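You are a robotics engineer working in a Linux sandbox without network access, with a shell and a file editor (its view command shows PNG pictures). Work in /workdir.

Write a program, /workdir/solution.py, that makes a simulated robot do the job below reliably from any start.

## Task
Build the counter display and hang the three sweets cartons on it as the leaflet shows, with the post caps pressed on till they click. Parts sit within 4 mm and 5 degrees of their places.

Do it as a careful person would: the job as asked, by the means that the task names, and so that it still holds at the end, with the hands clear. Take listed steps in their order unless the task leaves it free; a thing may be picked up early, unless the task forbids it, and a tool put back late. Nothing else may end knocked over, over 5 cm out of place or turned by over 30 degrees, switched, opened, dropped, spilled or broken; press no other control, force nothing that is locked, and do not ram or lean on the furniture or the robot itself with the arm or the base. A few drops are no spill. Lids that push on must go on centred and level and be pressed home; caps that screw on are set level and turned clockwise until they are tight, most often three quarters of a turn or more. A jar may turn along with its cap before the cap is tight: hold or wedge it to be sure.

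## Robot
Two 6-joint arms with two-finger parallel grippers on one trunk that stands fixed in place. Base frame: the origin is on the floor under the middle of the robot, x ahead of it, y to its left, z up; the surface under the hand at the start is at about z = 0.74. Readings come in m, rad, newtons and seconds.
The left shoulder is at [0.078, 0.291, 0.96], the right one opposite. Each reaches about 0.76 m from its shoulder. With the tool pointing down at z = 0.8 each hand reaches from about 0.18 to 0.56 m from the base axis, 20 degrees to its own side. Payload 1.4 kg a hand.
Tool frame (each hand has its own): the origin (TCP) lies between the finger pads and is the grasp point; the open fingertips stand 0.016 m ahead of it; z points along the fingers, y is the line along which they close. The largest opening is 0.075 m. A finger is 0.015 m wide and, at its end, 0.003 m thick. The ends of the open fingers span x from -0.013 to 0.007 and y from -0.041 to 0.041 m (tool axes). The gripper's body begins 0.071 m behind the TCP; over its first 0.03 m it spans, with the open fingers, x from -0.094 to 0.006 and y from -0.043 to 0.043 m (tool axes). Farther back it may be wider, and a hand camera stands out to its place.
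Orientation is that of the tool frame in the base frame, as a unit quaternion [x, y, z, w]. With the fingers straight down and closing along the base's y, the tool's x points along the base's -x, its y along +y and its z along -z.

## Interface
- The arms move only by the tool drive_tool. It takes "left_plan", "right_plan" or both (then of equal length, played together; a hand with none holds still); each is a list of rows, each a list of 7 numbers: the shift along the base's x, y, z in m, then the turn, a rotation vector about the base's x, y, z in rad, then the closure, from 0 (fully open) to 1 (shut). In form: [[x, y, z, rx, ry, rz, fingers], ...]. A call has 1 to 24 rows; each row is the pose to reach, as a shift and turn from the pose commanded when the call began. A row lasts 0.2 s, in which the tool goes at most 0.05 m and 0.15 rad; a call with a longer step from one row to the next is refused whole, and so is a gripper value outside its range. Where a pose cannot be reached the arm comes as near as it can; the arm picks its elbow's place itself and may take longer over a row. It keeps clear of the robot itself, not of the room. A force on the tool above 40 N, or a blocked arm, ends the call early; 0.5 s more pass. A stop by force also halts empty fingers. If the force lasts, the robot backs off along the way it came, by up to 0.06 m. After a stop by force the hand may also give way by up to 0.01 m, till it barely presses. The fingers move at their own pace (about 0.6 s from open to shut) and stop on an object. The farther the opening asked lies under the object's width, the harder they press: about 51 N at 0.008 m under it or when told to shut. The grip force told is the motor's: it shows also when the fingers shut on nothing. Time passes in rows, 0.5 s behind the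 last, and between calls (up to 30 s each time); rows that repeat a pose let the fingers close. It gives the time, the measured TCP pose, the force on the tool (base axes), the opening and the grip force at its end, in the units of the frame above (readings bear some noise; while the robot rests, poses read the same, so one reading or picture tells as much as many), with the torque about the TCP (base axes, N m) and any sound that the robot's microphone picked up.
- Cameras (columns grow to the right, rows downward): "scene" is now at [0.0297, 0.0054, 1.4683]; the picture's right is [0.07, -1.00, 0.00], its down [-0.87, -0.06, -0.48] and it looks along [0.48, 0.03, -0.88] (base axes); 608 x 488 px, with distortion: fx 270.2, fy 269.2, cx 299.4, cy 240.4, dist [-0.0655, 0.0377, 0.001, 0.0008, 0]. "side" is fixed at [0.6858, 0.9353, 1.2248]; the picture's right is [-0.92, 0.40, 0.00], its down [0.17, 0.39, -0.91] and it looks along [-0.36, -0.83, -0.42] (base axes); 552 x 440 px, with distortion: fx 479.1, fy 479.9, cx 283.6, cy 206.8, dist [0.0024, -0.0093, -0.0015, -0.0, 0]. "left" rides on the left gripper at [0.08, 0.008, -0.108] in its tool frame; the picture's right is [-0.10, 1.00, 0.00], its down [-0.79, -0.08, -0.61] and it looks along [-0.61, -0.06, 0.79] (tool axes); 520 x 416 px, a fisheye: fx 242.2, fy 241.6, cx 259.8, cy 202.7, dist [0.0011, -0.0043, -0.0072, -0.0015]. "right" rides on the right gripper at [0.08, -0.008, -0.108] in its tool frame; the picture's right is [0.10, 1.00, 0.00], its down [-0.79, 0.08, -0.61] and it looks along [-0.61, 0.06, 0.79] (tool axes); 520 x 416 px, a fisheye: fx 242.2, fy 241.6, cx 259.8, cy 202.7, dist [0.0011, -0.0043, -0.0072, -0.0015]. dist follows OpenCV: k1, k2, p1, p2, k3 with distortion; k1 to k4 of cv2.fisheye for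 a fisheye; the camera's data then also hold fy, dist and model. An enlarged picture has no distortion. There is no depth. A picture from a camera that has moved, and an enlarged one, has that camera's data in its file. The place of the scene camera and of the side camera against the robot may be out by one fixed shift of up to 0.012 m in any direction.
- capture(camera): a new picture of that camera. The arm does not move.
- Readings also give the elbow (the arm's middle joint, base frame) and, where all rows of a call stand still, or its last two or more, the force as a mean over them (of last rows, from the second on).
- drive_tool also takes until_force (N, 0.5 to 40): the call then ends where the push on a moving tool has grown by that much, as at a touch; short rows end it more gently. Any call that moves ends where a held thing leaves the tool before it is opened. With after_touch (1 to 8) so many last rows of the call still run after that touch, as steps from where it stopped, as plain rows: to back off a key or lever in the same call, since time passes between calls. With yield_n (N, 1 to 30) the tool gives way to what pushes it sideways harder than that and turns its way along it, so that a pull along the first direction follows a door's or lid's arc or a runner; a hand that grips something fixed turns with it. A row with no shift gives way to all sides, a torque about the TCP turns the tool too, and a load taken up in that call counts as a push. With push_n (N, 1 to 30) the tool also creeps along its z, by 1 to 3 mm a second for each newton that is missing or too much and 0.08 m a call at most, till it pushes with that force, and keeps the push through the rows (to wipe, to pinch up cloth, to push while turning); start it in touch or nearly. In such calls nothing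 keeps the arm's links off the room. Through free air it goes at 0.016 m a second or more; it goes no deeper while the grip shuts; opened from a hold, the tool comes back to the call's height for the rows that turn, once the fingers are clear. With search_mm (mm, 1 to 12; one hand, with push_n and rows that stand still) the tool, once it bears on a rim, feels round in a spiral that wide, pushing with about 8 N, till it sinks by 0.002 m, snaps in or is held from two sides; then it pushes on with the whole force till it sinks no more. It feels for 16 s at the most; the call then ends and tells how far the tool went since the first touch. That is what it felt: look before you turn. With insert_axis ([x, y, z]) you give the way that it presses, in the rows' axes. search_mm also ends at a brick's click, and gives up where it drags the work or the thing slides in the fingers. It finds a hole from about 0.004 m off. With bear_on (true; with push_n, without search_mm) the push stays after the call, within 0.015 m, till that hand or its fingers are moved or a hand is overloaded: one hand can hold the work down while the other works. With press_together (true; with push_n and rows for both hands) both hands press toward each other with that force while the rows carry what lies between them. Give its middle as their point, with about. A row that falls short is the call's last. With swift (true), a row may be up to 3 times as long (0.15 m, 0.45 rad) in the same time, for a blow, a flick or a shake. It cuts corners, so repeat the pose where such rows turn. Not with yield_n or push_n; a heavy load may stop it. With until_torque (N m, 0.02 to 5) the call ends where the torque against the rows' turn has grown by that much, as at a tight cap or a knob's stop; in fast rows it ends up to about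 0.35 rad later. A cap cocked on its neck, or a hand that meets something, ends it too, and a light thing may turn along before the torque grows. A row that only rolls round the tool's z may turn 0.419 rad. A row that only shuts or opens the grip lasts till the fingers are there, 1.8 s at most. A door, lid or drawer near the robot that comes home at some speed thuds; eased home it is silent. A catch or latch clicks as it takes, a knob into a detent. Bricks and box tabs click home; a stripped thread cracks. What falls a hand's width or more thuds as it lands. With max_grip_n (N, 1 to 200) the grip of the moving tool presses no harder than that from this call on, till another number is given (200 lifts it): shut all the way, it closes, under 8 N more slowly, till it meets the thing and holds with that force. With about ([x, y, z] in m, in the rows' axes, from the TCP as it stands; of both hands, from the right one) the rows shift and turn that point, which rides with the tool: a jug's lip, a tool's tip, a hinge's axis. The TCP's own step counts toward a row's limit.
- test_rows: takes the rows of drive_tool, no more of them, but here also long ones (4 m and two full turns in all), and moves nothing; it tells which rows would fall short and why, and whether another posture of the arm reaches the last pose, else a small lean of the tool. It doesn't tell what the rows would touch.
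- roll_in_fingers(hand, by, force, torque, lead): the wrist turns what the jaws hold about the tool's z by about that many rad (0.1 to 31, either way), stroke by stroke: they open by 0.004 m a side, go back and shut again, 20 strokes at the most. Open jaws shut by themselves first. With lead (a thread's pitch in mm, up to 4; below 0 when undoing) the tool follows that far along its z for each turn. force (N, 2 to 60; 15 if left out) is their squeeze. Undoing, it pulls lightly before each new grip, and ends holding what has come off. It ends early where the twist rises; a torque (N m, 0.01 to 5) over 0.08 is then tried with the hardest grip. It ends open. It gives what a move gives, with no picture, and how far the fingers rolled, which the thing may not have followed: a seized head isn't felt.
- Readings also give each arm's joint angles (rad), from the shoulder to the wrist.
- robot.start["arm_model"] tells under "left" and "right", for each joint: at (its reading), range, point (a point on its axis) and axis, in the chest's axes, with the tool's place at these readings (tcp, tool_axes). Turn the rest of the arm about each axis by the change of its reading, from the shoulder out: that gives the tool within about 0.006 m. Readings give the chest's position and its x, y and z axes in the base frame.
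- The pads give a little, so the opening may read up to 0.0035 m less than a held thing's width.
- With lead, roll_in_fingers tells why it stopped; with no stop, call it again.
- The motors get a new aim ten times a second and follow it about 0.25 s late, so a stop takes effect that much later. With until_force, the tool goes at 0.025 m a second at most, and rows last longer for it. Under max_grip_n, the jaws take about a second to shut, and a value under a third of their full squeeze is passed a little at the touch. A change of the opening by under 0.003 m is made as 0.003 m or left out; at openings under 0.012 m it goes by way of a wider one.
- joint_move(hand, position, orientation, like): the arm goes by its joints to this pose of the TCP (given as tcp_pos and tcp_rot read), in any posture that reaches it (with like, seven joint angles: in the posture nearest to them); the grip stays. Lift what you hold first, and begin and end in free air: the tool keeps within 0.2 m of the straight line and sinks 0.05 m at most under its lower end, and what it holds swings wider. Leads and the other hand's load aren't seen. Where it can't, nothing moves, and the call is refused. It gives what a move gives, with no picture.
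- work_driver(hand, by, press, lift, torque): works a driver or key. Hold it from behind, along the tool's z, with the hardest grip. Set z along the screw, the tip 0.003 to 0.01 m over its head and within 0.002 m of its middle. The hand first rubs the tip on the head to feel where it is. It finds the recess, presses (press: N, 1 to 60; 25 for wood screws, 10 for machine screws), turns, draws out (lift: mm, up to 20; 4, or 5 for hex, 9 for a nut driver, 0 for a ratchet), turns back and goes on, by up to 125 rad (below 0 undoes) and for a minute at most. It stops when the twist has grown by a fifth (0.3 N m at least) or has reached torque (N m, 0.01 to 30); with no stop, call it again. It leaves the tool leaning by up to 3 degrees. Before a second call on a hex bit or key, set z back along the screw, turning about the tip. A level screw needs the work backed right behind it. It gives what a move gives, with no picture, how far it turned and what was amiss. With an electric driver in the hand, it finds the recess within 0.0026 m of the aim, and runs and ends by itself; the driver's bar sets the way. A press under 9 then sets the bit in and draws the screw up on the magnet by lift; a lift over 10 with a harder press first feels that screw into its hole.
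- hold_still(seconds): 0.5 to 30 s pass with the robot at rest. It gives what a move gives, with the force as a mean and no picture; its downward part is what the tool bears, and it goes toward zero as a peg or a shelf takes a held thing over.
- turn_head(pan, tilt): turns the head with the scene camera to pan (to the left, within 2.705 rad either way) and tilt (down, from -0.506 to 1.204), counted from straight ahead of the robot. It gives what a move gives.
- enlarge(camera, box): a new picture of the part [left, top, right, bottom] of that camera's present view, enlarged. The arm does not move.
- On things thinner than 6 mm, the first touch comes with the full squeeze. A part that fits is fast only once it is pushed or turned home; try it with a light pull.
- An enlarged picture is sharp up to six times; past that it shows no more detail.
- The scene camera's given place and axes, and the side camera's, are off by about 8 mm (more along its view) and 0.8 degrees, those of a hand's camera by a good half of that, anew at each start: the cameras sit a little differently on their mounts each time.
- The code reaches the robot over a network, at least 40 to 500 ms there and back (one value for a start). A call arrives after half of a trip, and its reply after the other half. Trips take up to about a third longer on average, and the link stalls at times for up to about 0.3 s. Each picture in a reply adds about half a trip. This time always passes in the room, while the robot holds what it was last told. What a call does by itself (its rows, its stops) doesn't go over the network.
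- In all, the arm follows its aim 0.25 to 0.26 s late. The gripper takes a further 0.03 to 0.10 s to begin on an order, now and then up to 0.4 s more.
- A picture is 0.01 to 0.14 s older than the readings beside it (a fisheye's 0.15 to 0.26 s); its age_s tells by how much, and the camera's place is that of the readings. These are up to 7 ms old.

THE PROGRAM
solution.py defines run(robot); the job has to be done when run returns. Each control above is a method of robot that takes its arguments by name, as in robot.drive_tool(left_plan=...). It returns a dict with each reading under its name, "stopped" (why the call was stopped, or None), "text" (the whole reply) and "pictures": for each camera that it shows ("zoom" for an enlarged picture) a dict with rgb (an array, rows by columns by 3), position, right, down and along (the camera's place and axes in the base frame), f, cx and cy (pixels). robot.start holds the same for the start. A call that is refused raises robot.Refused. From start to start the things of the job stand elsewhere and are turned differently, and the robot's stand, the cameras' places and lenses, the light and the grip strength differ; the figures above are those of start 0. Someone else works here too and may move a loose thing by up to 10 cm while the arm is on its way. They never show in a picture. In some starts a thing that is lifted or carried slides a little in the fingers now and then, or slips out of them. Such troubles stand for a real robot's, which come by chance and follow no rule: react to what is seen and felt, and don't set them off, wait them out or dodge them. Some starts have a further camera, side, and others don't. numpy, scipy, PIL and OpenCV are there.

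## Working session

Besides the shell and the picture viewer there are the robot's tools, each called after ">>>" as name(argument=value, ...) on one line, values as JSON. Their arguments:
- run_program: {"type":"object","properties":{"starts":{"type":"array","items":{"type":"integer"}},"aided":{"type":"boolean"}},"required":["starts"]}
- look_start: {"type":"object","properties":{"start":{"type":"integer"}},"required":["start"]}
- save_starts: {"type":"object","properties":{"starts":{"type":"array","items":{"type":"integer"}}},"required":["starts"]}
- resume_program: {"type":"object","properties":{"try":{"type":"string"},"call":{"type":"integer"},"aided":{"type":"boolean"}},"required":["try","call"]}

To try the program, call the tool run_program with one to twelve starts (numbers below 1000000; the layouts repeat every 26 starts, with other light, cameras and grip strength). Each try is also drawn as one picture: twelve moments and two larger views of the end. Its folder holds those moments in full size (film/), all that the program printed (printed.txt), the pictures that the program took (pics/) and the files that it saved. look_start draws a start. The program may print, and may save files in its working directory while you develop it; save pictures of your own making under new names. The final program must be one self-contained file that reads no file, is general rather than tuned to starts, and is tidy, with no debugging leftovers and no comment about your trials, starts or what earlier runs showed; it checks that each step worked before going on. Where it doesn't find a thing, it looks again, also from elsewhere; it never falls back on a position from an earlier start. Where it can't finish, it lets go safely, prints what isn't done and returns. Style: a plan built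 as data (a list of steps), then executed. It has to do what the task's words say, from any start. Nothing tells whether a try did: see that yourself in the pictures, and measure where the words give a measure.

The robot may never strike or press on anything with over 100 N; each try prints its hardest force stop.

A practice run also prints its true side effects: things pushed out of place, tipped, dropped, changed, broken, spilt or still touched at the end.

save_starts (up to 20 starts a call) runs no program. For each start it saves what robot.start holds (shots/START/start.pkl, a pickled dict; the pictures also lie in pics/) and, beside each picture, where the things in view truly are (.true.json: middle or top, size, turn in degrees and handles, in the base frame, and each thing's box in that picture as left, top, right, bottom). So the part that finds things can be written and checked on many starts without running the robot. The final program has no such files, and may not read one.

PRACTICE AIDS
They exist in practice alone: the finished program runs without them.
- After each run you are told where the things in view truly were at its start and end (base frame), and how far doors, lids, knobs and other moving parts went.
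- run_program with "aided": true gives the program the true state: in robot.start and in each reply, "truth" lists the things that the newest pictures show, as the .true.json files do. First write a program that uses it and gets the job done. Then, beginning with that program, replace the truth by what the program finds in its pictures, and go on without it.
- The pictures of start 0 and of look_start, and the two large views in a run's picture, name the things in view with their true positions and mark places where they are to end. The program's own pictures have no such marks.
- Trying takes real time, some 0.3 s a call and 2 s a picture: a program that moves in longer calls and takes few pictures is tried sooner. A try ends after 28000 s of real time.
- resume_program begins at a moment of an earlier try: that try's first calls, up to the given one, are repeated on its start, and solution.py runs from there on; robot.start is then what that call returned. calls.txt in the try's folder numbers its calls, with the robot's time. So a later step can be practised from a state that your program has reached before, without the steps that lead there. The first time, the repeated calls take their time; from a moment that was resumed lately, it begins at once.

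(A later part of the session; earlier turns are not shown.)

View /tmp/a.png

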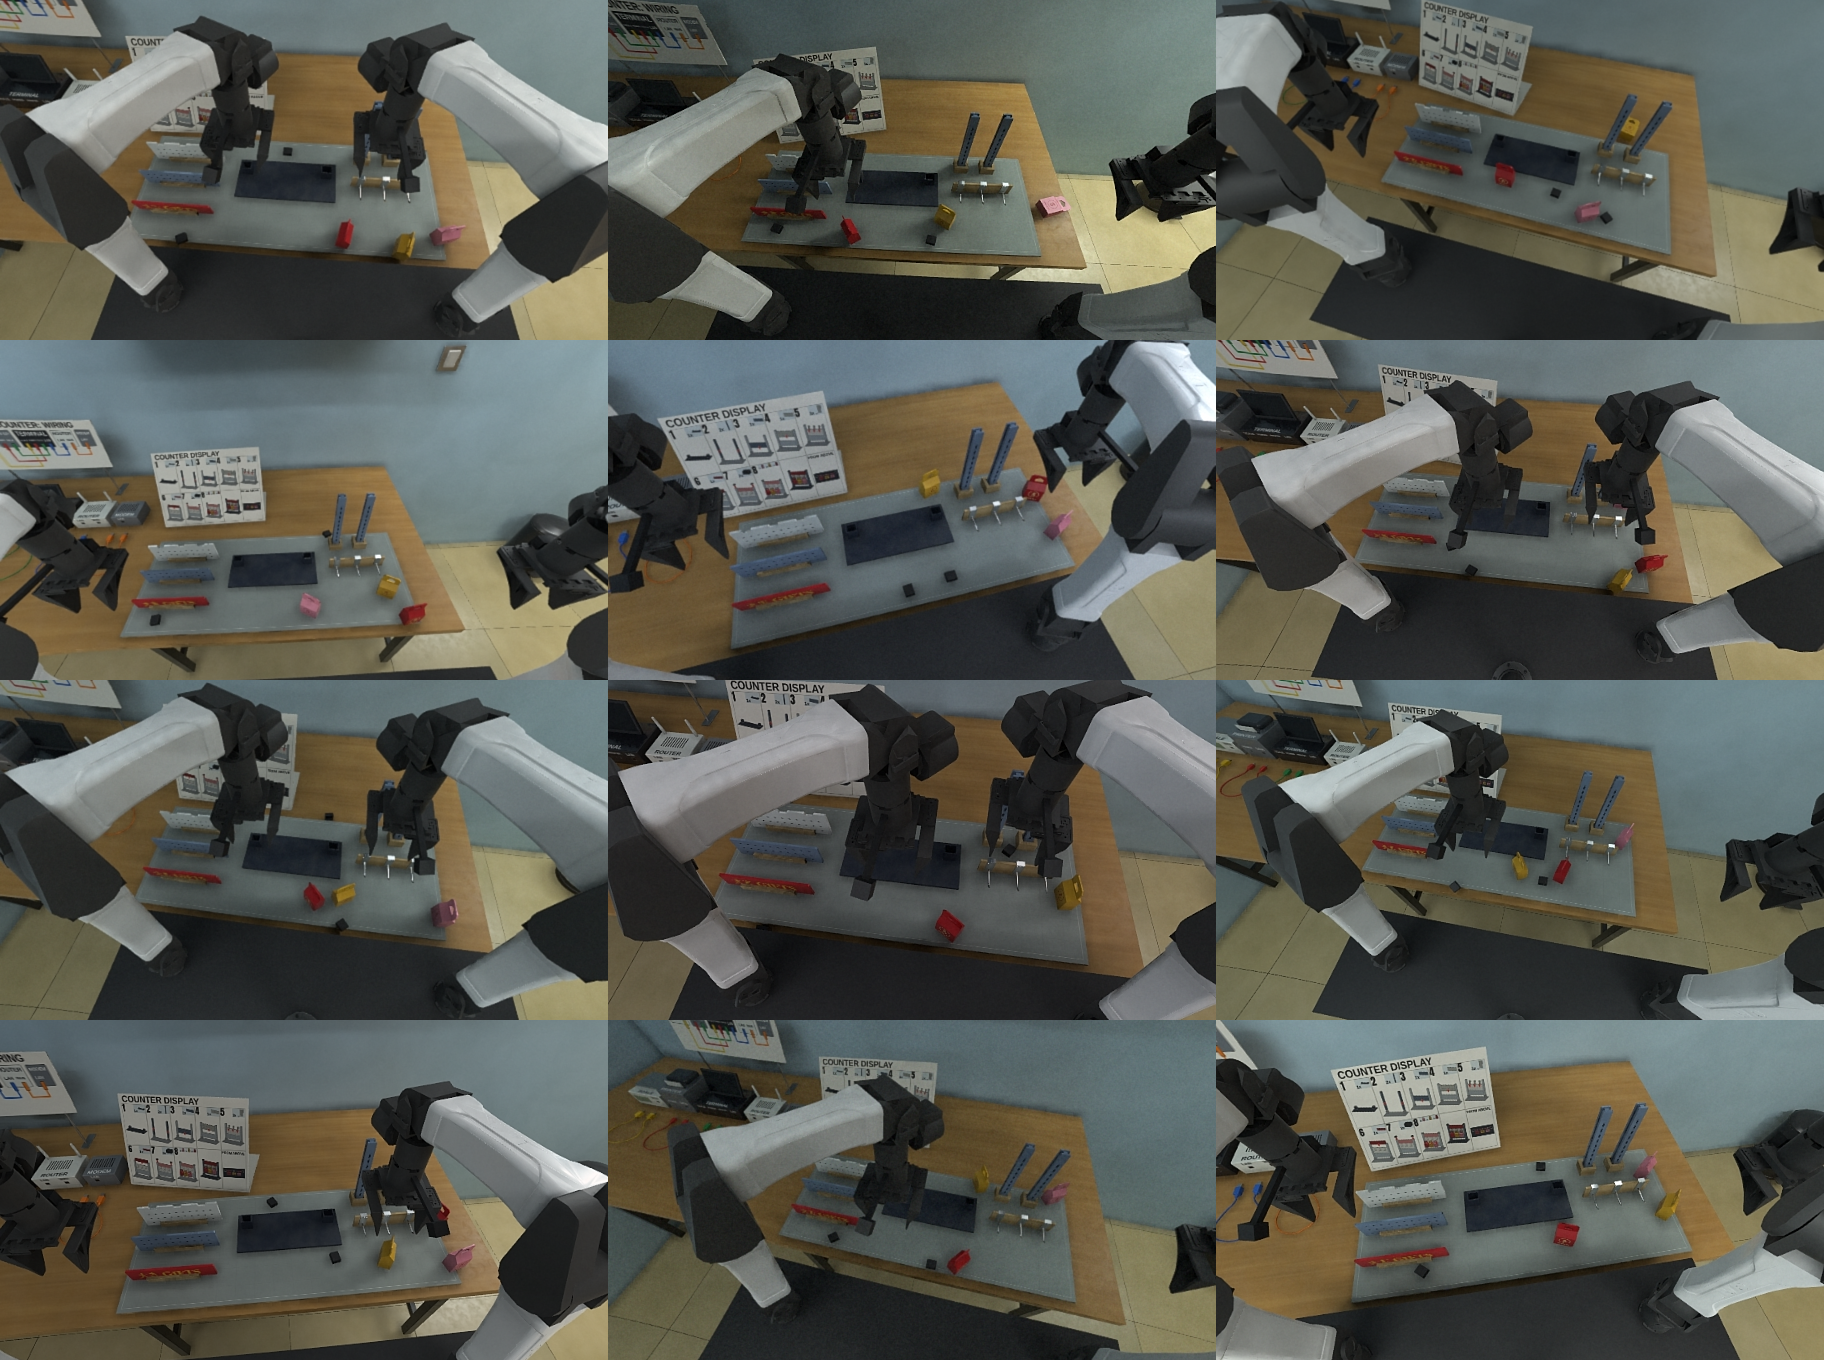

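View /tmp/b.png

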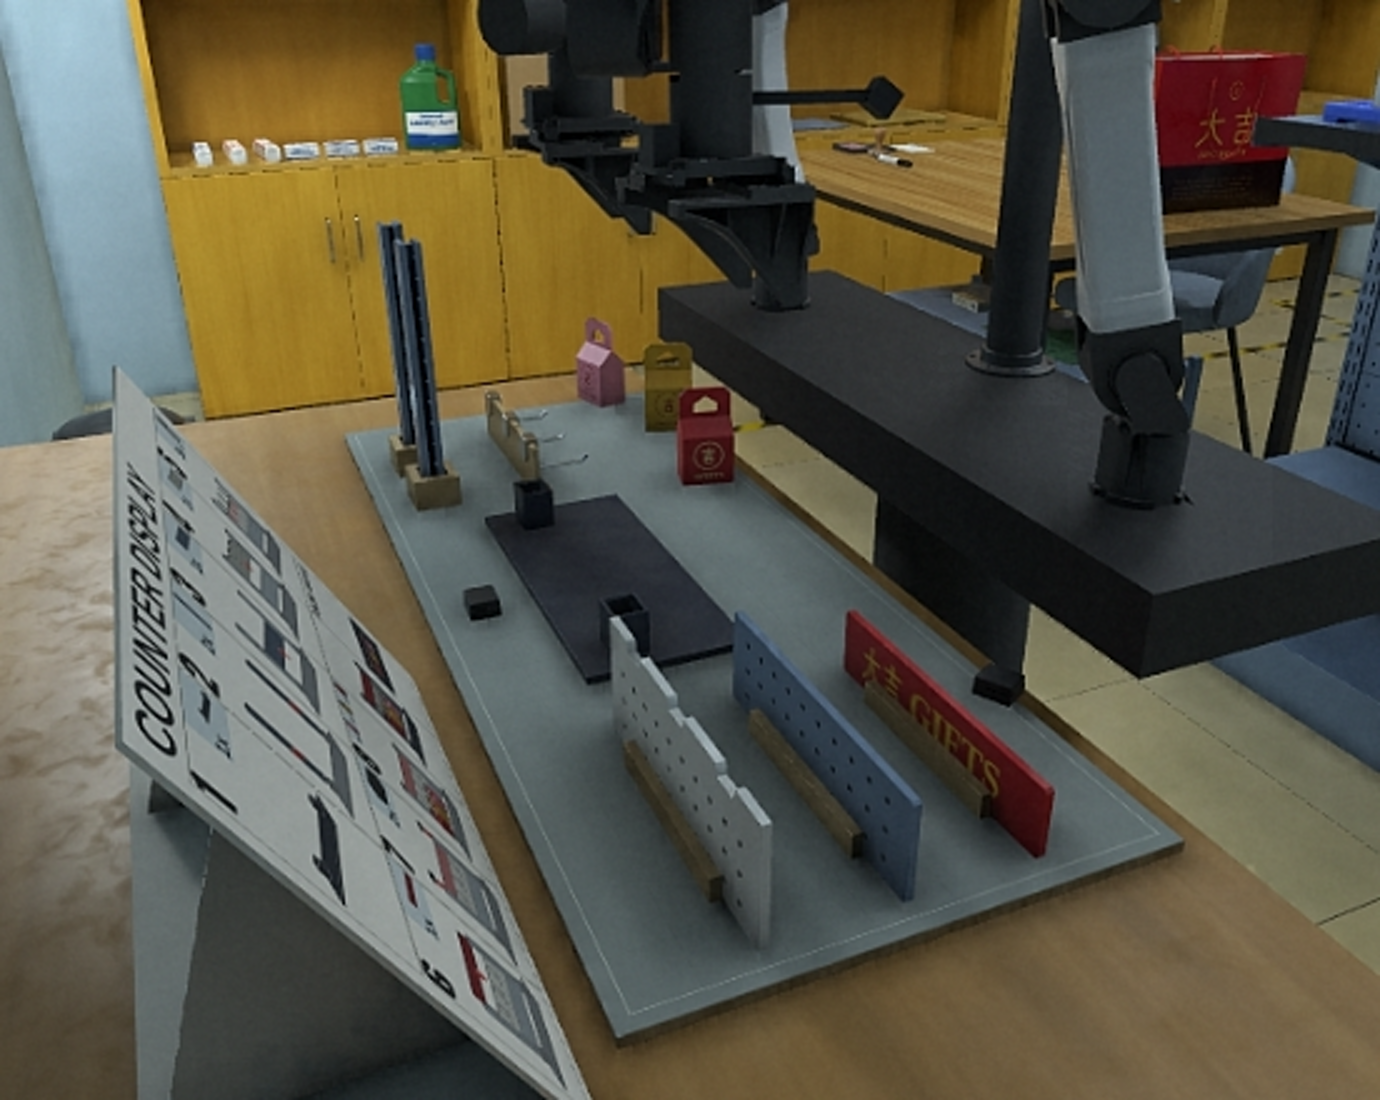

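```bash
cd /workdir; cat > layouts.py <<'E'
import json,glob,pickle
for i in range(26):
    th={}
    for f in sorted(glob.glob(f'shots/{i}/pics/*.true.json')):
        for t in json.load(open(f))['things']:
            th[(t['name'],tuple(t.get('centre',t.get('top',()))))]=t
    s=pickle.load(open(f'shots/{i}/start.pkl','rb'))
    print('== start',i,'side' in s['pictures'],s['left_tcp_pos'],s['right_tcp_pos'],s['head pan, tilt'])
    for k in sorted(th):
        t=th[k]
        n=t['name']
        if 'carton' in n or 'cap' in n or n in('plain pegboard','stand foot','leaflet') or 'yaw' not in t:
            print('   ',n[:10].ljust(10),k[1],t.get('yaw'),t.get('tilt'), t if 'yaw' not in t else '')
E
python3 layouts.py
```

```text
== start 0 True [0.3, 0.1479, 1.0147] [0.3064, -0.133, 1.0152] [0.072, 1.07]
    pink sweet (0.265, -0.363, 0.797) 104.0 0 
    plain pegb (0.385, 0.395, 0.784) -90.0 0 
    post cap   (0.212, 0.353, 0.757) 118.0 0 
    post cap   (0.521, 0.086, 0.757) 89.0 0 
    red sweets (0.247, -0.093, 0.797) 167.0 0 
    stand foot (0.415, 0.08, 0.771) -90.0 0 
    yellow swe (0.225, -0.247, 0.797) -20.0 0 
== start 1 True [0.2845, 0.1757, 1.0148] [0.271, -0.4462, 1.0128] [0.044, 1.0]
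    pink sweet (0.42, -0.447, 0.757) 17.0 90 
    plain pegb (0.435, 0.395, 0.784) -90.0 0 
    post cap   (0.288, -0.047, 0.757) -104.0 0 
    post cap   (0.299, 0.426, 0.757) -103.0 0 
    red sweets (0.295, 0.19, 0.797) 35.0 0 
    stand foot (0.465, 0.08, 0.771) -90.0 0 
    yellow swe (0.351, -0.086, 0.797) 58.0 0 
== start 2 True [0.2587, 0.4599, 1.0132] [0.26, -0.4598, 1.0128] [0.269, 1.065]
    pink sweet (0.357, -0.115, 0.797) -62.0 0 
    plain pegb (0.485, 0.395, 0.784) -90.0 0 
    post cap   (0.366, -0.178, 0.757) -135.0 0 
    post cap   (0.407, -0.018, 0.757) -99.0 0 
    red sweets (0.41, 0.144, 0.797) -95.0 0 
    yellow swe (0.741, -0.229, 0.757) 74.0 90 
== start 3 True [0.2773, 0.433, 1.0118] [0.2381, -0.4867, 1.0149] [-0.047, 0.806]
    pink sweet (0.362, -0.038, 0.797) 61.0 0 
    plain pegb (0.485, 0.395, 0.784) -90.0 0 
    post cap   (0.348, 0.436, 0.757) 10.0 0 
    post cap   (0.664, -0.127, 0.757) -67.0 0 
    red sweets (0.32, -0.336, 0.797) 100.0 0 
    yellow swe (0.409, -0.287, 0.797) -116.0 0 
== start 4 True [0.3075, 0.3004, 1.0147] [0.3044, -0.4177, 1.0145] [-0.227, 1.035]
    leaflet    (0.695, 0.258, 0.873) -89.0 0 
    orange lea (0.49, 0.574, 0.743) None None {'name': 'orange lead', 'centre': [0.49, 0.574, 0.743], 'corners': [[0.445, 0.619, 0.742], [0.445, 0.529, 0.742], [0.574, 0.546, 0.747], [0.574, 0.602, 0.747]], 'top_z': 0.747, 'box': [78, 188, 131, 204]}
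    pink sweet (0.315, -0.51, 0.797) -65.0 0 
    plain pegb (0.385, 0.245, 0.784) -90.0 0 
    post cap   (0.245, -0.064, 0.757) -176.0 0 
    post cap   (0.256, -0.179, 0.757) 92.0 0 
    red sweets (0.448, -0.501, 0.797) -118.0 0 
    yellow swe (0.537, -0.199, 0.797) 106.0 0 
== start 5 True [0.2586, 0.0899, 1.0152] [0.2864, -0.1729, 1.0147] [0.108, 1.087]
    pink sweet (0.502, -0.313, 0.797) -97.0 0 
    plain pegb (0.385, 0.395, 0.784) -90.0 0 
    post cap   (0.218, 0.153, 0.757) -113.0 0 
    post cap   (0.289, 0.23, 0.757) 118.0 0 
    red sweets (0.284, -0.366, 0.797) 105.0 0 
    stand foot (0.415, 0.08, 0.771) -90.0 0 
    yellow swe (0.224, -0.274, 0.797) -35.0 0 
== start 6 True [0.299, 0.1477, 1.015] [0.3037, -0.1402, 1.0152] [0.126, 1.08]
    pink sweet (0.267, -0.353, 0.797) 2.0 0 
    plain pegb (0.385, 0.395, 0.784) -90.0 0 
    post cap   (0.213, -0.083, 0.757) -140.0 0 
    post cap   (0.581, -0.02, 0.752) -79.0 90 
    red sweets (0.274, 0.002, 0.797) -138.0 0 
    stand foot (0.415, 0.08, 0.771) -90.0 0 
    yellow swe (0.291, -0.078, 0.797) -61.0 0 
== start 7 True [0.2601, 0.0811, 1.0152] [0.306, -0.1332, 1.0147] [0.134, 1.068]
    pink sweet (0.525, -0.316, 0.797) -159.0 0 
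    plain pegb (0.385, 0.395, 0.784) -90.0 0 
    post cap   (0.187, 0.374, 0.752) 87.0 90 
    post cap   (0.479, -0.196, 0.757) -37.0 0 
    red sweets (0.246, -0.052, 0.797) 55.0 0 
    stand foot (0.415, 0.08, 0.771) -90.0 0 
    yellow swe (0.357, -0.326, 0.797) 6.0 0 
== start 8 True [0.2961, 0.1543, 1.0148] [0.28, -0.4312, 1.0121] [0.175, 1.063]
    pink sweet (0.571, -0.28, 0.797) 152.0 0 
    plain pegb (0.485, 0.445, 0.784) -90.0 0 
    post cap   (0.301, 0.246, 0.755) 53.0 27 
    post cap   (0.371, -0.025, 0.757) -91.0 0 
    red sweets (0.403, -0.08, 0.797) -18.0 0 
    stand foot (0.515, 0.13, 0.771) -90.0 0 
    yellow swe (0.393, 0.054, 0.797) -150.0 0 
== start 9 True [0.2993, 0.3965, 1.0119] [0.3254, -0.2241, 1.015] [-0.077, 0.873]
    pink sweet (0.361, -0.469, 0.797) -75.0 0 
    plain pegb (0.485, 0.295, 0.784) -90.0 0 
    post cap   (0.411, -0.143, 0.757) 12.0 0 
    post cap   (0.624, 0.025, 0.757) -149.0 0 
    red sweets (0.5, -0.461, 0.797) -157.0 0 
    stand foot (0.515, -0.02, 0.771) -90.0 0 
    yellow swe (0.394, -0.281, 0.797) -23.0 0 
== start 10 True [0.2574, 0.0935, 1.0148] [0.245, -0.4809, 1.0135] [0.241, 1.011]
    pink sweet (0.589, -0.368, 0.797) -62.0 0 
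    plain pegb (0.435, 0.345, 0.784) -90.0 0 
    post cap   (0.271, -0.008, 0.757) -90.0 0 
    post cap   (0.285, 0.301, 0.757) 132.0 0 
    red sweets (0.287, -0.082, 0.797) -38.0 0 
    stand foot (0.465, 0.03, 0.771) -90.0 0 
    yellow swe (0.587, -0.122, 0.797) 20.0 0 
== start 11 True [0.3074, 0.2998, 1.0152] [0.1982, -0.5209, 1.0154] [-0.143, 1.047]
    orange lea (0.49, 0.574, 0.743) None None {'name': 'orange lead', 'centre': [0.49, 0.574, 0.743], 'corners': [[0.445, 0.619, 0.742], [0.445, 0.529, 0.742], [0.574, 0.546, 0.747], [0.574, 0.602, 0.747]], 'top_z': 0.747, 'box': [17, 406, 137, 442]}
    pink sweet (0.468, -0.472, 0.797) 131.0 0 
    plain pegb (0.385, 0.245, 0.784) -90.0 0 
    post cap   (0.258, 0.202, 0.757) -128.0 0 
    post cap   (0.537, -0.163, 0.757) -102.0 0 
    red sweets (0.292, -0.179, 0.797) 69.0 0 
    yellow swe (0.332, -0.485, 0.797) -41.0 0 
== start 12 True [0.2681, 0.0516, 1.0152] [0.2243, -0.4975, 1.0141] [0.063, 1.014]
    pink sweet (0.303, -0.268, 0.797) -160.0 0 
    plain pegb (0.435, 0.345, 0.784) -90.0 0 
    post cap   (0.303, 0.362, 0.757) 176.0 0 
    post cap   (0.35, -0.205, 0.757) 56.0 0 
    red sweets (0.284, -0.178, 0.797) -180.0 0 
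    stand foot (0.465, 0.03, 0.771) -90.0 0 
    yellow swe (0.481, -0.392, 0.797) -46.0 0 
== start 13 True [0.267, 0.0606, 1.0147] [0.3105, -0.2434, 1.0151] [-0.086, 0.998]
    pink sweet (0.4, -0.539, 0.757) -176.0 90 
    plain pegb (0.435, 0.295, 0.784) -90.0 0 
    post cap   (0.282, 0.161, 0.757) 83.0 0 
    post cap   (0.292, 0.067, 0.757) -169.0 0 
    red sweets (0.324, -0.408, 0.797) 138.0 0 
    stand foot (0.465, -0.02, 0.771) -90.0 0 
    yellow swe (0.327, -0.031, 0.797) -75.0 0 
== start 14 True [0.3044, 0.1368, 1.0149] [0.2485, -0.478, 1.014] [0.031, 0.953]
    pink sweet (0.285, -0.274, 0.797) 150.0 0 
    plain pegb (0.385, 0.345, 0.784) -90.0 0 
    post cap   (0.293, 0.101, 0.757) -73.0 0 
    post cap   (0.572, 0.048, 0.754) 137.0 23 
    red sweets (0.545, -0.12, 0.797) 29.0 0 
    stand foot (0.415, 0.03, 0.771) -90.0 0 
    yellow swe (0.496, -0.348, 0.797) 159.0 0 
== start 15 True [0.2876, 0.1714, 1.0148] [0.2707, -0.4457, 1.0131] [0.136, 1.068]
    pink sweet (0.296, -0.305, 0.797) 79.0 0 
    plain pegb (0.435, 0.445, 0.784) -90.0 0 
    post cap   (0.356, 0.242, 0.757) -50.0 0 
    post cap   (0.566, -0.017, 0.757) 150.0 0 
    red sweets (0.262, -0.024, 0.797) -10.0 0 
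    stand foot (0.465, 0.13, 0.771) -90.0 0 
    yellow swe (0.335, 0.021, 0.797) 136.0 0 
== start 16 True [0.2619, 0.0796, 1.0149] [0.2389, -0.4855, 1.0131] [-0.096, 1.023]
    pink sweet (0.242, -0.3, 0.797) -114.0 0 
    plain pegb (0.385, 0.345, 0.784) -90.0 0 
    post cap   (0.285, 0.184, 0.757) -16.0 0 
    post cap   (0.55, -0.148, 0.757) 148.0 0 
    red sweets (0.267, -0.027, 0.797) 176.0 0 
    stand foot (0.415, 0.03, 0.771) -90.0 0 
    yellow swe (0.32, -0.496, 0.757) 156.0 90 
== start 17 True [0.2694, 0.0484, 1.0149] [0.2943, -0.2629, 1.0148] [0.049, 1.016]
    pink sweet (0.681, -0.253, 0.757) -90.0 90 
    plain pegb (0.435, 0.345, 0.784) -90.0 0 
    post cap   (0.244, -0.244, 0.752) 91.0 26 
    post cap   (0.342, -0.165, 0.757) 117.0 0 
    red sweets (0.528, -0.378, 0.797) 46.0 0 
    stand foot (0.465, 0.03, 0.771) -90.0 0 
    yellow swe (0.286, -0.071, 0.797) 145.0 0 
== start 18 True [0.2794, 0.4338, 1.0126] [0.3208, -0.2302, 1.0149] [0.187, 1.049]
    orange lea (0.49, 0.724, 0.743) None None {'name': 'orange lead', 'centre': [0.49, 0.724, 0.743], 'corners': [[0.445, 0.769, 0.742], [0.445, 0.679, 0.742], [0.574, 0.696, 0.747], [0.574, 0.752, 0.747]], 'top_z': 0.747, 'box': [52, 403, 166, 442]}
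    pink sweet (0.41, -0.33, 0.797) -5.0 0 
    plain pegb (0.385, 0.395, 0.784) -90.0 0 
    post cap   (0.332, 0.439, 0.757) 12.0 0 
    post cap   (0.533, -0.099, 0.757) -51.0 0 
    red sweets (0.3, -0.293, 0.797) -95.0 0 
    stand foot (0.415, 0.08, 0.771) -90.0 0 
    yellow swe (0.216, -0.104, 0.797) -29.0 0 
== start 19 True [0.3261, 0.2675, 1.0148] [0.2881, -0.418, 1.0132] [0.127, 1.091]
    leaflet    (0.646, 0.408, 0.873) -93.0 0 
    pink sweet (0.256, -0.196, 0.797) -84.0 0 
    plain pegb (0.335, 0.445, 0.784) -90.0 0 
    post cap   (0.19, 0.22, 0.757) -49.0 0 
    post cap   (0.463, 0.225, 0.757) 146.0 0 
    red sweets (0.574, -0.015, 0.757) -114.0 90 
    stand foot (0.365, 0.13, 0.771) -90.0 0 
    yellow swe (0.265, -0.395, 0.757) -157.0 90 
== start 20 True [0.3077, 0.2996, 1.0157] [0.2185, -0.5016, 1.0153] [0.026, 1.07]
    pink sweet (0.523, -0.382, 0.797) 2.0 0 
    plain pegb (0.435, 0.345, 0.784) -90.0 0 
    post cap   (0.295, -0.35, 0.757) 145.0 0 
    post cap   (0.358, 0.014, 0.757) 77.0 0 
    red sweets (0.279, -0.095, 0.797) 93.0 0 
    stand foot (0.465, 0.03, 0.771) -90.0 0 
    yellow swe (0.42, -0.376, 0.797) -5.0 0 
== start 21 True [0.2677, 0.0568, 1.015] [0.3254, -0.2841, 1.0149] [-0.138, 0.998]
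    pink sweet (0.326, -0.115, 0.797) -178.0 0 
    plain pegb (0.435, 0.245, 0.784) -90.0 0 
    post cap   (0.246, -0.055, 0.753) 9.0 24 
    post cap   (0.345, 0.001, 0.757) -79.0 0 
    red sweets (0.324, -0.19, 0.797) -93.0 0 
    stand foot (0.465, -0.07, 0.771) -90.0 0 
    yellow swe (0.293, -0.362, 0.797) 147.0 0 
== start 22 True [0.2663, 0.0644, 1.0149] [0.2242, -0.4977, 1.0136] [0.031, 0.972]
    pink sweet (0.487, -0.414, 0.797) -158.0 0 
    plain pegb (0.385, 0.295, 0.784) -90.0 0 
    post cap   (0.219, 0.19, 0.757) -48.0 0 
    post cap   (0.293, -0.011, 0.757) -2.0 0 
    red sweets (0.29, -0.307, 0.797) -69.0 0 
    stand foot (0.415, -0.02, 0.771) -90.0 0 
    yellow swe (0.261, -0.076, 0.797) -161.0 0 
== start 23 True [0.2605, 0.0816, 1.0149] [0.2391, -0.4844, 1.0149] [-0.051, 0.988]
    pink sweet (0.338, -0.39, 0.797) -145.0 0 
    plain pegb (0.435, 0.345, 0.784) -90.0 0 
    post cap   (0.277, -0.048, 0.757) 112.0 0 
    post cap   (0.308, 0.016, 0.757) -171.0 0 
    red sweets (0.308, -0.187, 0.797) -114.0 0 
    stand foot (0.465, 0.03, 0.771) -90.0 0 
    yellow swe (0.263, -0.337, 0.797) -52.0 0 
== start 24 True [0.307, 0.1307, 1.0145] [0.2621, -0.4572, 1.0135] [0.208, 1.114]
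    pink sweet (0.341, 0.009, 0.797) -130.0 0 
    plain pegb (0.435, 0.445, 0.784) -90.0 0 
    post cap   (0.339, -0.17, 0.757) 103.0 0 
    post cap   (0.369, 0.111, 0.757) 85.0 0 
    red sweets (0.589, -0.029, 0.797) -92.0 0 
    stand foot (0.465, 0.13, 0.771) -90.0 0 
    yellow swe (0.262, -0.125, 0.797) 155.0 0 
== start 25 True [0.2713, 0.0325, 1.0141] [0.3051, -0.2497, 1.015] [-0.15, 0.951]
    pink sweet (0.386, -0.529, 0.757) 146.0 90 
    plain pegb (0.485, 0.295, 0.784) -90.0 0 
    post cap   (0.359, 0.252, 0.757) -156.0 0 
    post cap   (0.368, -0.102, 0.757) -115.0 0 
    red sweets (0.36, -0.319, 0.797) 168.0 0 
    stand foot (0.515, -0.02, 0.771) -90.0 0 
    yellow swe (0.35, -0.489, 0.794) -106.0 14 
```

```bash
cd /workdir; cat > solution.py <<'E'
import numpy as np, cv2
def run(robot):
    print(robot.start['text'])
    r=robot.turn_head(pan=0.45,tilt=0.7)
    print(r['text'], list(r['pictures']))
    r=robot.capture(camera='scene')
    print(r['text'])
    p=r['pictures']['scene']
    def proj(X):
        d=np.array(X)-p['position']
        return p['cx']+p['f']*(d@p['right'])/(d@p['along']),p['cy']+p['f']*(d@p['down'])/(d@p['along'])
    u,v=proj([0.695,0.258,0.873])
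    print(u,v)
    r=robot.enlarge(camera='scene',box=[int(u-100),int(v-80),int(u+100),int(v+80)])
    print(r['text'],{k:(x if k!='rgb' else x.shape) for k,x in r['pictures']['zoom'].items()})
    for du in (-55,0,55):
        for dv in (-28,28):
            r=robot.enlarge(camera='scene',box=[int(u+du-40),int(v+dv-32),int(u+du+40),int(v+dv+32)])
E
```

```text
(no output)
```

>>> run_program(starts=[4], aided=true)

```text
start 4: the program ran to its end; ended at 4 s after 9 calls; force stops 0; side effects: none; picture: runs/003_start4/film.png
truly, at the start (base frame, m): grooved post middle [0.51, -0.3, 0.874], turned -90.0 degrees; grooved post middle [0.51, -0.39, 0.874], turned -90.0 degrees; plain pegboard middle [0.385, 0.245, 0.784], turned -90.0 degrees; notched pegboard middle [0.475, 0.245, 0.791], turned -90.0 degrees; header sign middle [0.295, 0.245, 0.774], turned -90.0 degrees; display hook middle [0.388, -0.29, 0.781], turned -90.0 degrees; red sweets carton middle [0.448, -0.501, 0.797], turned -118.0 degrees; display hook middle [0.388, -0.36, 0.781], turned -90.0 degrees; yellow sweets carton middle [0.537, -0.199, 0.797], turned 106.0 degrees; display hook middle [0.388, -0.43, 0.781], turned -90.0 degrees; pink sweets carton middle [0.315, -0.51, 0.797], turned -65.0 degrees; post cap middle [0.245, -0.064, 0.757], turned -176.0 degrees; post cap middle [0.256, -0.179, 0.757], turned 92.0 degrees; orange lead middle [0.49, 0.574, 0.743]; leaflet middle [0.695, 0.258, 0.873], turned -89.0 degrees; stand board middle [0.385, -0.07, 0.769], turned -90.0 degrees
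truly, at the end (base frame, m): grooved post middle [0.51, -0.3, 0.874], turned -90.0 degrees; grooved post middle [0.51, -0.39, 0.874], turned -90.0 degrees; plain pegboard middle [0.385, 0.245, 0.784], turned -90.0 degrees; notched pegboard middle [0.475, 0.245, 0.791], turned -90.0 degrees; header sign middle [0.295, 0.245, 0.774], turned -90.0 degrees; display hook middle [0.388, -0.29, 0.781], turned -90.0 degrees; red sweets carton middle [0.448, -0.501, 0.797], turned -118.0 degrees; display hook middle [0.388, -0.36, 0.781], turned -90.0 degrees; yellow sweets carton middle [0.537, -0.199, 0.797], turned 106.0 degrees; display hook middle [0.388, -0.43, 0.781], turned -90.0 degrees; pink sweets carton middle [0.315, -0.51, 0.797], turned -65.0 degrees; post cap middle [0.245, -0.064, 0.757], turned -176.0 degrees; post cap middle [0.256, -0.179, 0.757], turned 92.0 degrees; orange lead middle [0.49, 0.574, 0.743]; leaflet middle [0.695, 0.258, 0.873], turned -89.0 degrees; stand board middle [0.385, -0.07, 0.769], turned -90.0 degrees
time_s: 0.0
left_tcp_pos: [0.3075, 0.3004, 1.0147]
left_tcp_rot: [0.002, 1.0, 0.001, 0.0]
left_force: [-0.1, -0.7, 0.3]
left_wrist_torque: [-0.02, 0.0, 0.03]
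left_width: 0.075
left_finger_force: 0.0
left_joint angles: [0.0, 0.08, 0.0, 1.604, 1.457, 1.573, -0.002]
left_elbow: [0.101, 0.3, 1.2231]
right_tcp_pos: [0.3044, -0.4177, 1.0145]
right_tcp_rot: [0.002, 1.0, 0.0, 0.001]
right_force: [0.5, -0.2, 0.0]
right_wrist_torque: [-0.02, -0.02, 0.0]
right_width: 0.075
right_finger_force: 0.0
right_joint angles: [-0.387, 0.157, 0.0, 1.517, 1.466, 1.571, -0.384]
right_elbow: [0.117, -0.323, 1.221]
chest position: [0.0002, -0.0001, 0.9602]
chest axes: [[1.0, 0.0, 0.0], [0.0, 1.0, 0.0], [0.0, 0.0, 1.0]]
head pan, tilt: [-0.227, 1.035]
time_s: 1.6
left_tcp_pos: [0.3075, 0.3004, 1.0148]
left_tcp_rot: [0.002, 1.0, 0.002, 0.0]
left_force: [0.5, -0.1, -0.1]
left_wrist_torque: [-0.01, 0.0, 0.0]
left_width: 0.075
left_finger_force: 0.0
left_joint angles: [0.0, 0.08, 0.0, 1.604, 1.457, 1.574, -0.002]
left_elbow: [0.101, 0.3, 1.2231]
right_tcp_pos: [0.3044, -0.4177, 1.0146]
right_tcp_rot: [0.002, 1.0, 0.0, 0.001]
right_force: [-0.5, -0.5, 0.2]
right_wrist_torque: [-0.04, -0.05, -0.05]
right_width: 0.075
right_finger_force: 0.2
right_joint angles: [-0.387, 0.157, 0.0, 1.517, 1.466, 1.571, -0.384]
right_elbow: [0.117, -0.323, 1.221]
chest position: [0.0002, -0.0001, 0.9602]
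chest axes: [[1.0, 0.0, 0.0], [0.0, 1.0, 0.0], [0.0, 0.0, 1.0]]
head pan, tilt: [0.452, 0.7] []
taken
328.17833251639325 254.5879095599666
2.98 times; it has an f, cx and cy of its own {'position': array([0.0459, 0.0446, 1.5017]), 'right': array([ 0.4365, -0.8997,  0.    ]), 'down': array([-0.5793, -0.281 , -0.7652]), 'along': array([ 0.6884,  0.334 , -0.6438]), 'f': 867.5, 'cx': 216.9, 'cy': 201.9, 'age_s': 0.032, 'rgb': (486, 608, 3)}
```

>>> look_start(start=4)

```text
time_s: 0.0
left_tcp_pos: [0.3075, 0.3004, 1.0147]
left_tcp_rot: [0.002, 1.0, 0.001, 0.0]
left_force: [-0.1, -0.7, 0.3]
left_wrist_torque: [-0.02, 0.0, 0.03]
left_width: 0.075
left_finger_force: 0.0
left_joint angles: [0.0, 0.08, 0.0, 1.604, 1.457, 1.573, -0.002]
left_elbow: [0.101, 0.3, 1.2231]
right_tcp_pos: [0.3044, -0.4177, 1.0145]
right_tcp_rot: [0.002, 1.0, 0.0, 0.001]
right_force: [0.5, -0.2, 0.0]
right_wrist_torque: [-0.02, -0.02, 0.0]
right_width: 0.075
right_finger_force: 0.0
right_joint angles: [-0.387, 0.157, 0.0, 1.517, 1.466, 1.571, -0.384]
right_elbow: [0.117, -0.323, 1.221]
chest position: [0.0002, -0.0001, 0.9602]
chest axes: [[1.0, 0.0, 0.0], [0.0, 1.0, 0.0], [0.0, 0.0, 1.0]]
head pan, tilt: [-0.227, 1.035]
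pictures: runs/004_start4/pics/000_scene.png, runs/004_start4/pics/000_right.png, runs/004_start4/pics/000_left.png, runs/004_start4/pics/000_side.png
```

```bash
cd /workdir; ls runs/003_start4 runs/003_start4/*; cat runs/003_start4/calls.txt
```

```text
runs/003_start4/calls.txt
runs/003_start4/film.png
runs/003_start4/printed.txt
runs/003_start4/solution.py

runs/003_start4:
calls.txt
film
film.png
pics
printed.txt
solution.py

runs/003_start4/film:
00_0s.png
01_0s.png
02_0s.png
03_2s.png
04_2s.png
05_2s.png
06_2s.png
07_2s.png
08_2s.png
09_4s.png
10_4s.png
11_4s.png

runs/003_start4/pics:
000_left.json
000_left.png
000_right.json
000_right.png
000_scene.json
000_scene.png
000_side.json
000_side.png
002_scene.json
002_scene.png
003_zoom.json
003_zoom.png
004_zoom.json
004_zoom.png
005_zoom.json
005_zoom.png
006_zoom.json
006_zoom.png
007_zoom.json
007_zoom.png
008_zoom.json
008_zoom.png
009_zoom.json
009_zoom.png
1 1.6 s turn_head
2 1.7 s capture
3 2.0 s enlarge
4 2.2 s enlarge
5 2.5 s enlarge
6 2.8 s enlarge
7 3.0 s enlarge
8 3.3 s enlarge
9 3.5 s enlarge
```

View /workdir/runs/003_start4/film.png

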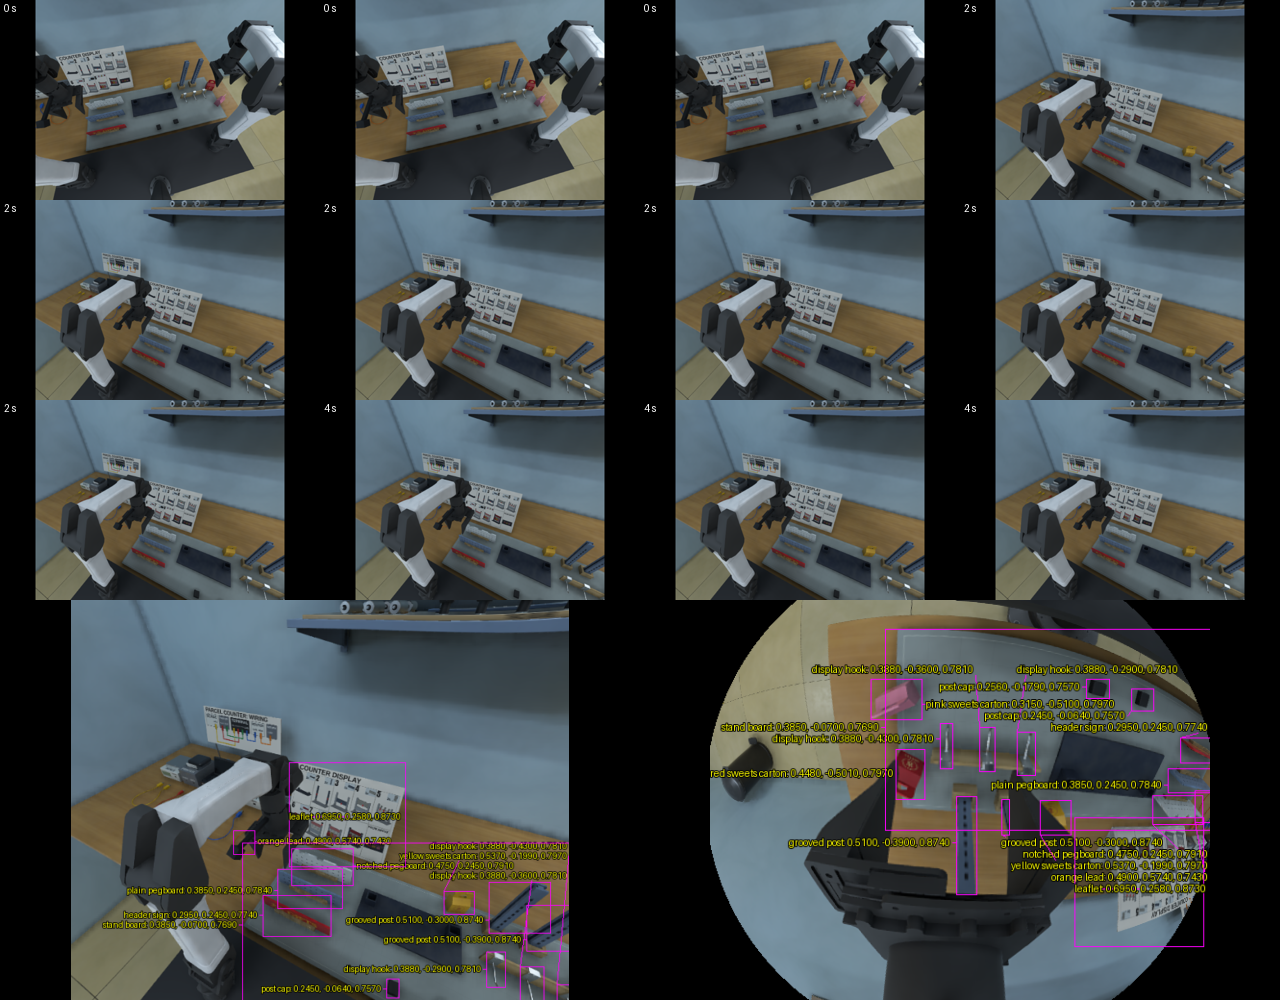

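```bash
cd /workdir; cat > mont.py <<'E'
import sys,cv2,numpy as np
# usage: mont.py out cols scale files...
out,cols,sc=sys.argv[1],int(sys.argv[2]),float(sys.argv[3])
ims=[cv2.imread(f) for f in sys.argv[4:]]
ims=[cv2.resize(i,None,fx=sc,fy=sc,interpolation=cv2.INTER_CUBIC if sc>=1 else cv2.INTER_AREA) for i in ims]
for i,f in zip(ims,sys.argv[4:]): cv2.putText(i,f.split('/')[-1][:-4],(3,12),0,0.45,(0,255,255),1)
h=max(i.shape[0] for i in ims);w=max(i.shape[1] for i in ims)
rows=(len(ims)+cols-1)//cols
M=np.zeros((rows*h,cols*w,3),np.uint8)
for k,i in enumerate(ims):
    M[k//cols*h:k//cols*h+i.shape[0],k%cols*w:k%cols*w+i.shape[1]]=i
cv2.imwrite(out,M)
E
P=runs/003_start4/pics; python3 mont.py /tmp/a.png 3 1 $P/004_zoom.png $P/006_zoom.png $P/008_zoom.png $P/005_zoom.png $P/007_zoom.png $P/009_zoom.png
```

```text
(no output)
```

View /tmp/a.png

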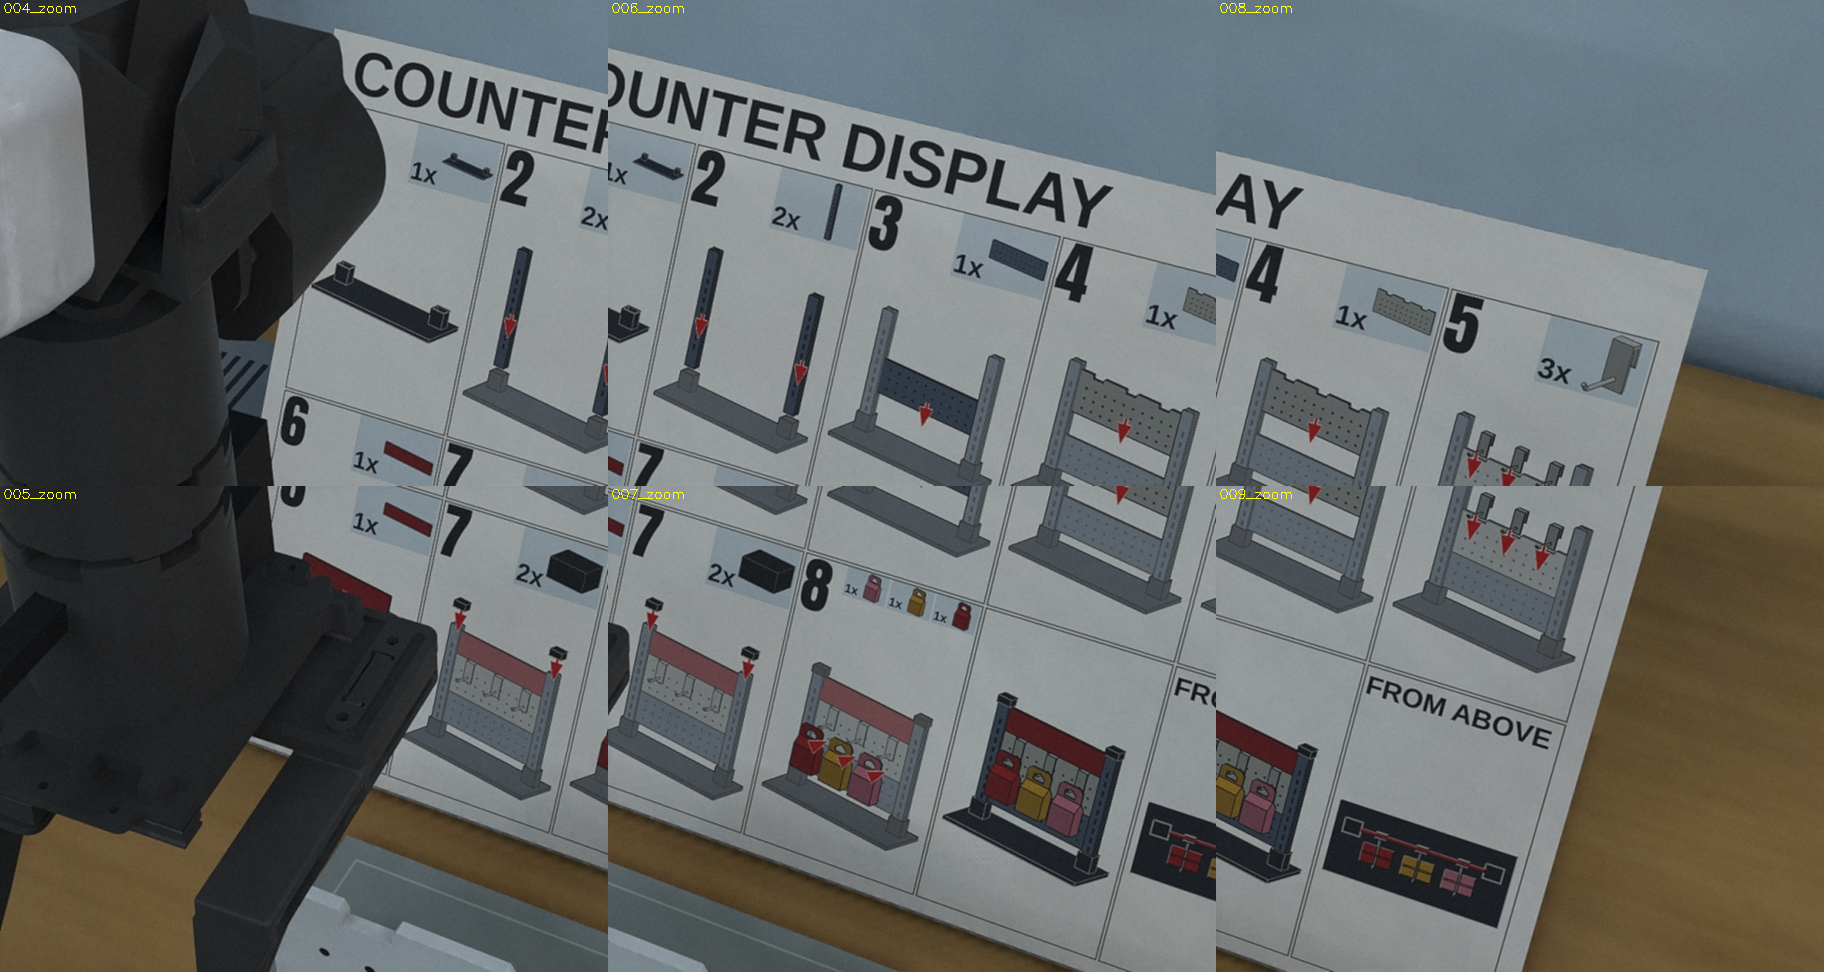

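```bash
cd /workdir; cat > solution.py <<'E'
import numpy as np, cv2, os, sys, time, pickle
def run(robot):
    print(os.getcwd(), __file__, os.listdir('.'), os.cpu_count(), os.path.exists('/workdir/mont.py'), sys.version)
    print(robot.start['truth'])
    def zoom(cam,X,w):
        p=robot.start['pictures'][cam]
        d=np.array(X)-p['position']
        pts,_=cv2.projectPoints(np.array([[d@p['right'],d@p['down'],d@p['along']]]),np.zeros(3),np.zeros(3),np.array([[p['f'],0,p['cx']],[0,p['fy'],p['cy']],[0,0,1]]),p['dist'])
        u,v=pts.ravel()
        t=time.time()
        r=robot.enlarge(camera=cam,box=[int(u-w/2),int(v-0.4*w),int(u+w/2),int(v+0.4*w)])
        print(r['text'],time.time()-t,{k:(x if k!='rgb' else x.shape) for k,x in r['pictures']['zoom'].items()})
    for X,w in [([0.61,-0.195,0.97],80),([0.61,-0.195,0.79],80),([0.488,-0.21,0.78],90),([0.54,-0.04,0.77],60),([0.54,0.2,0.77],60),([0.575,0.395,0.79],100),([0.43,0.395,0.78],110),([0.362,-0.038,0.797],60),([0.37,-0.31,0.797],80),([0.348,0.436,0.757],50)]:
        zoom('scene',X,w)
    for X,w in [([0.61,-0.195,0.97],70),([0.61,-0.195,0.79],70),([0.488,-0.21,0.78],70),([0.54,-0.04,0.77],70),([0.54,0.2,0.77],90),([0.575,0.395,0.79],150),([0.43,0.395,0.78],150),([0.362,-0.038,0.797],70),([0.37,-0.31,0.797],70),([0.348,0.436,0.757],50)]:
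        zoom('side',X,w)
E
```

```text
(no output)
```

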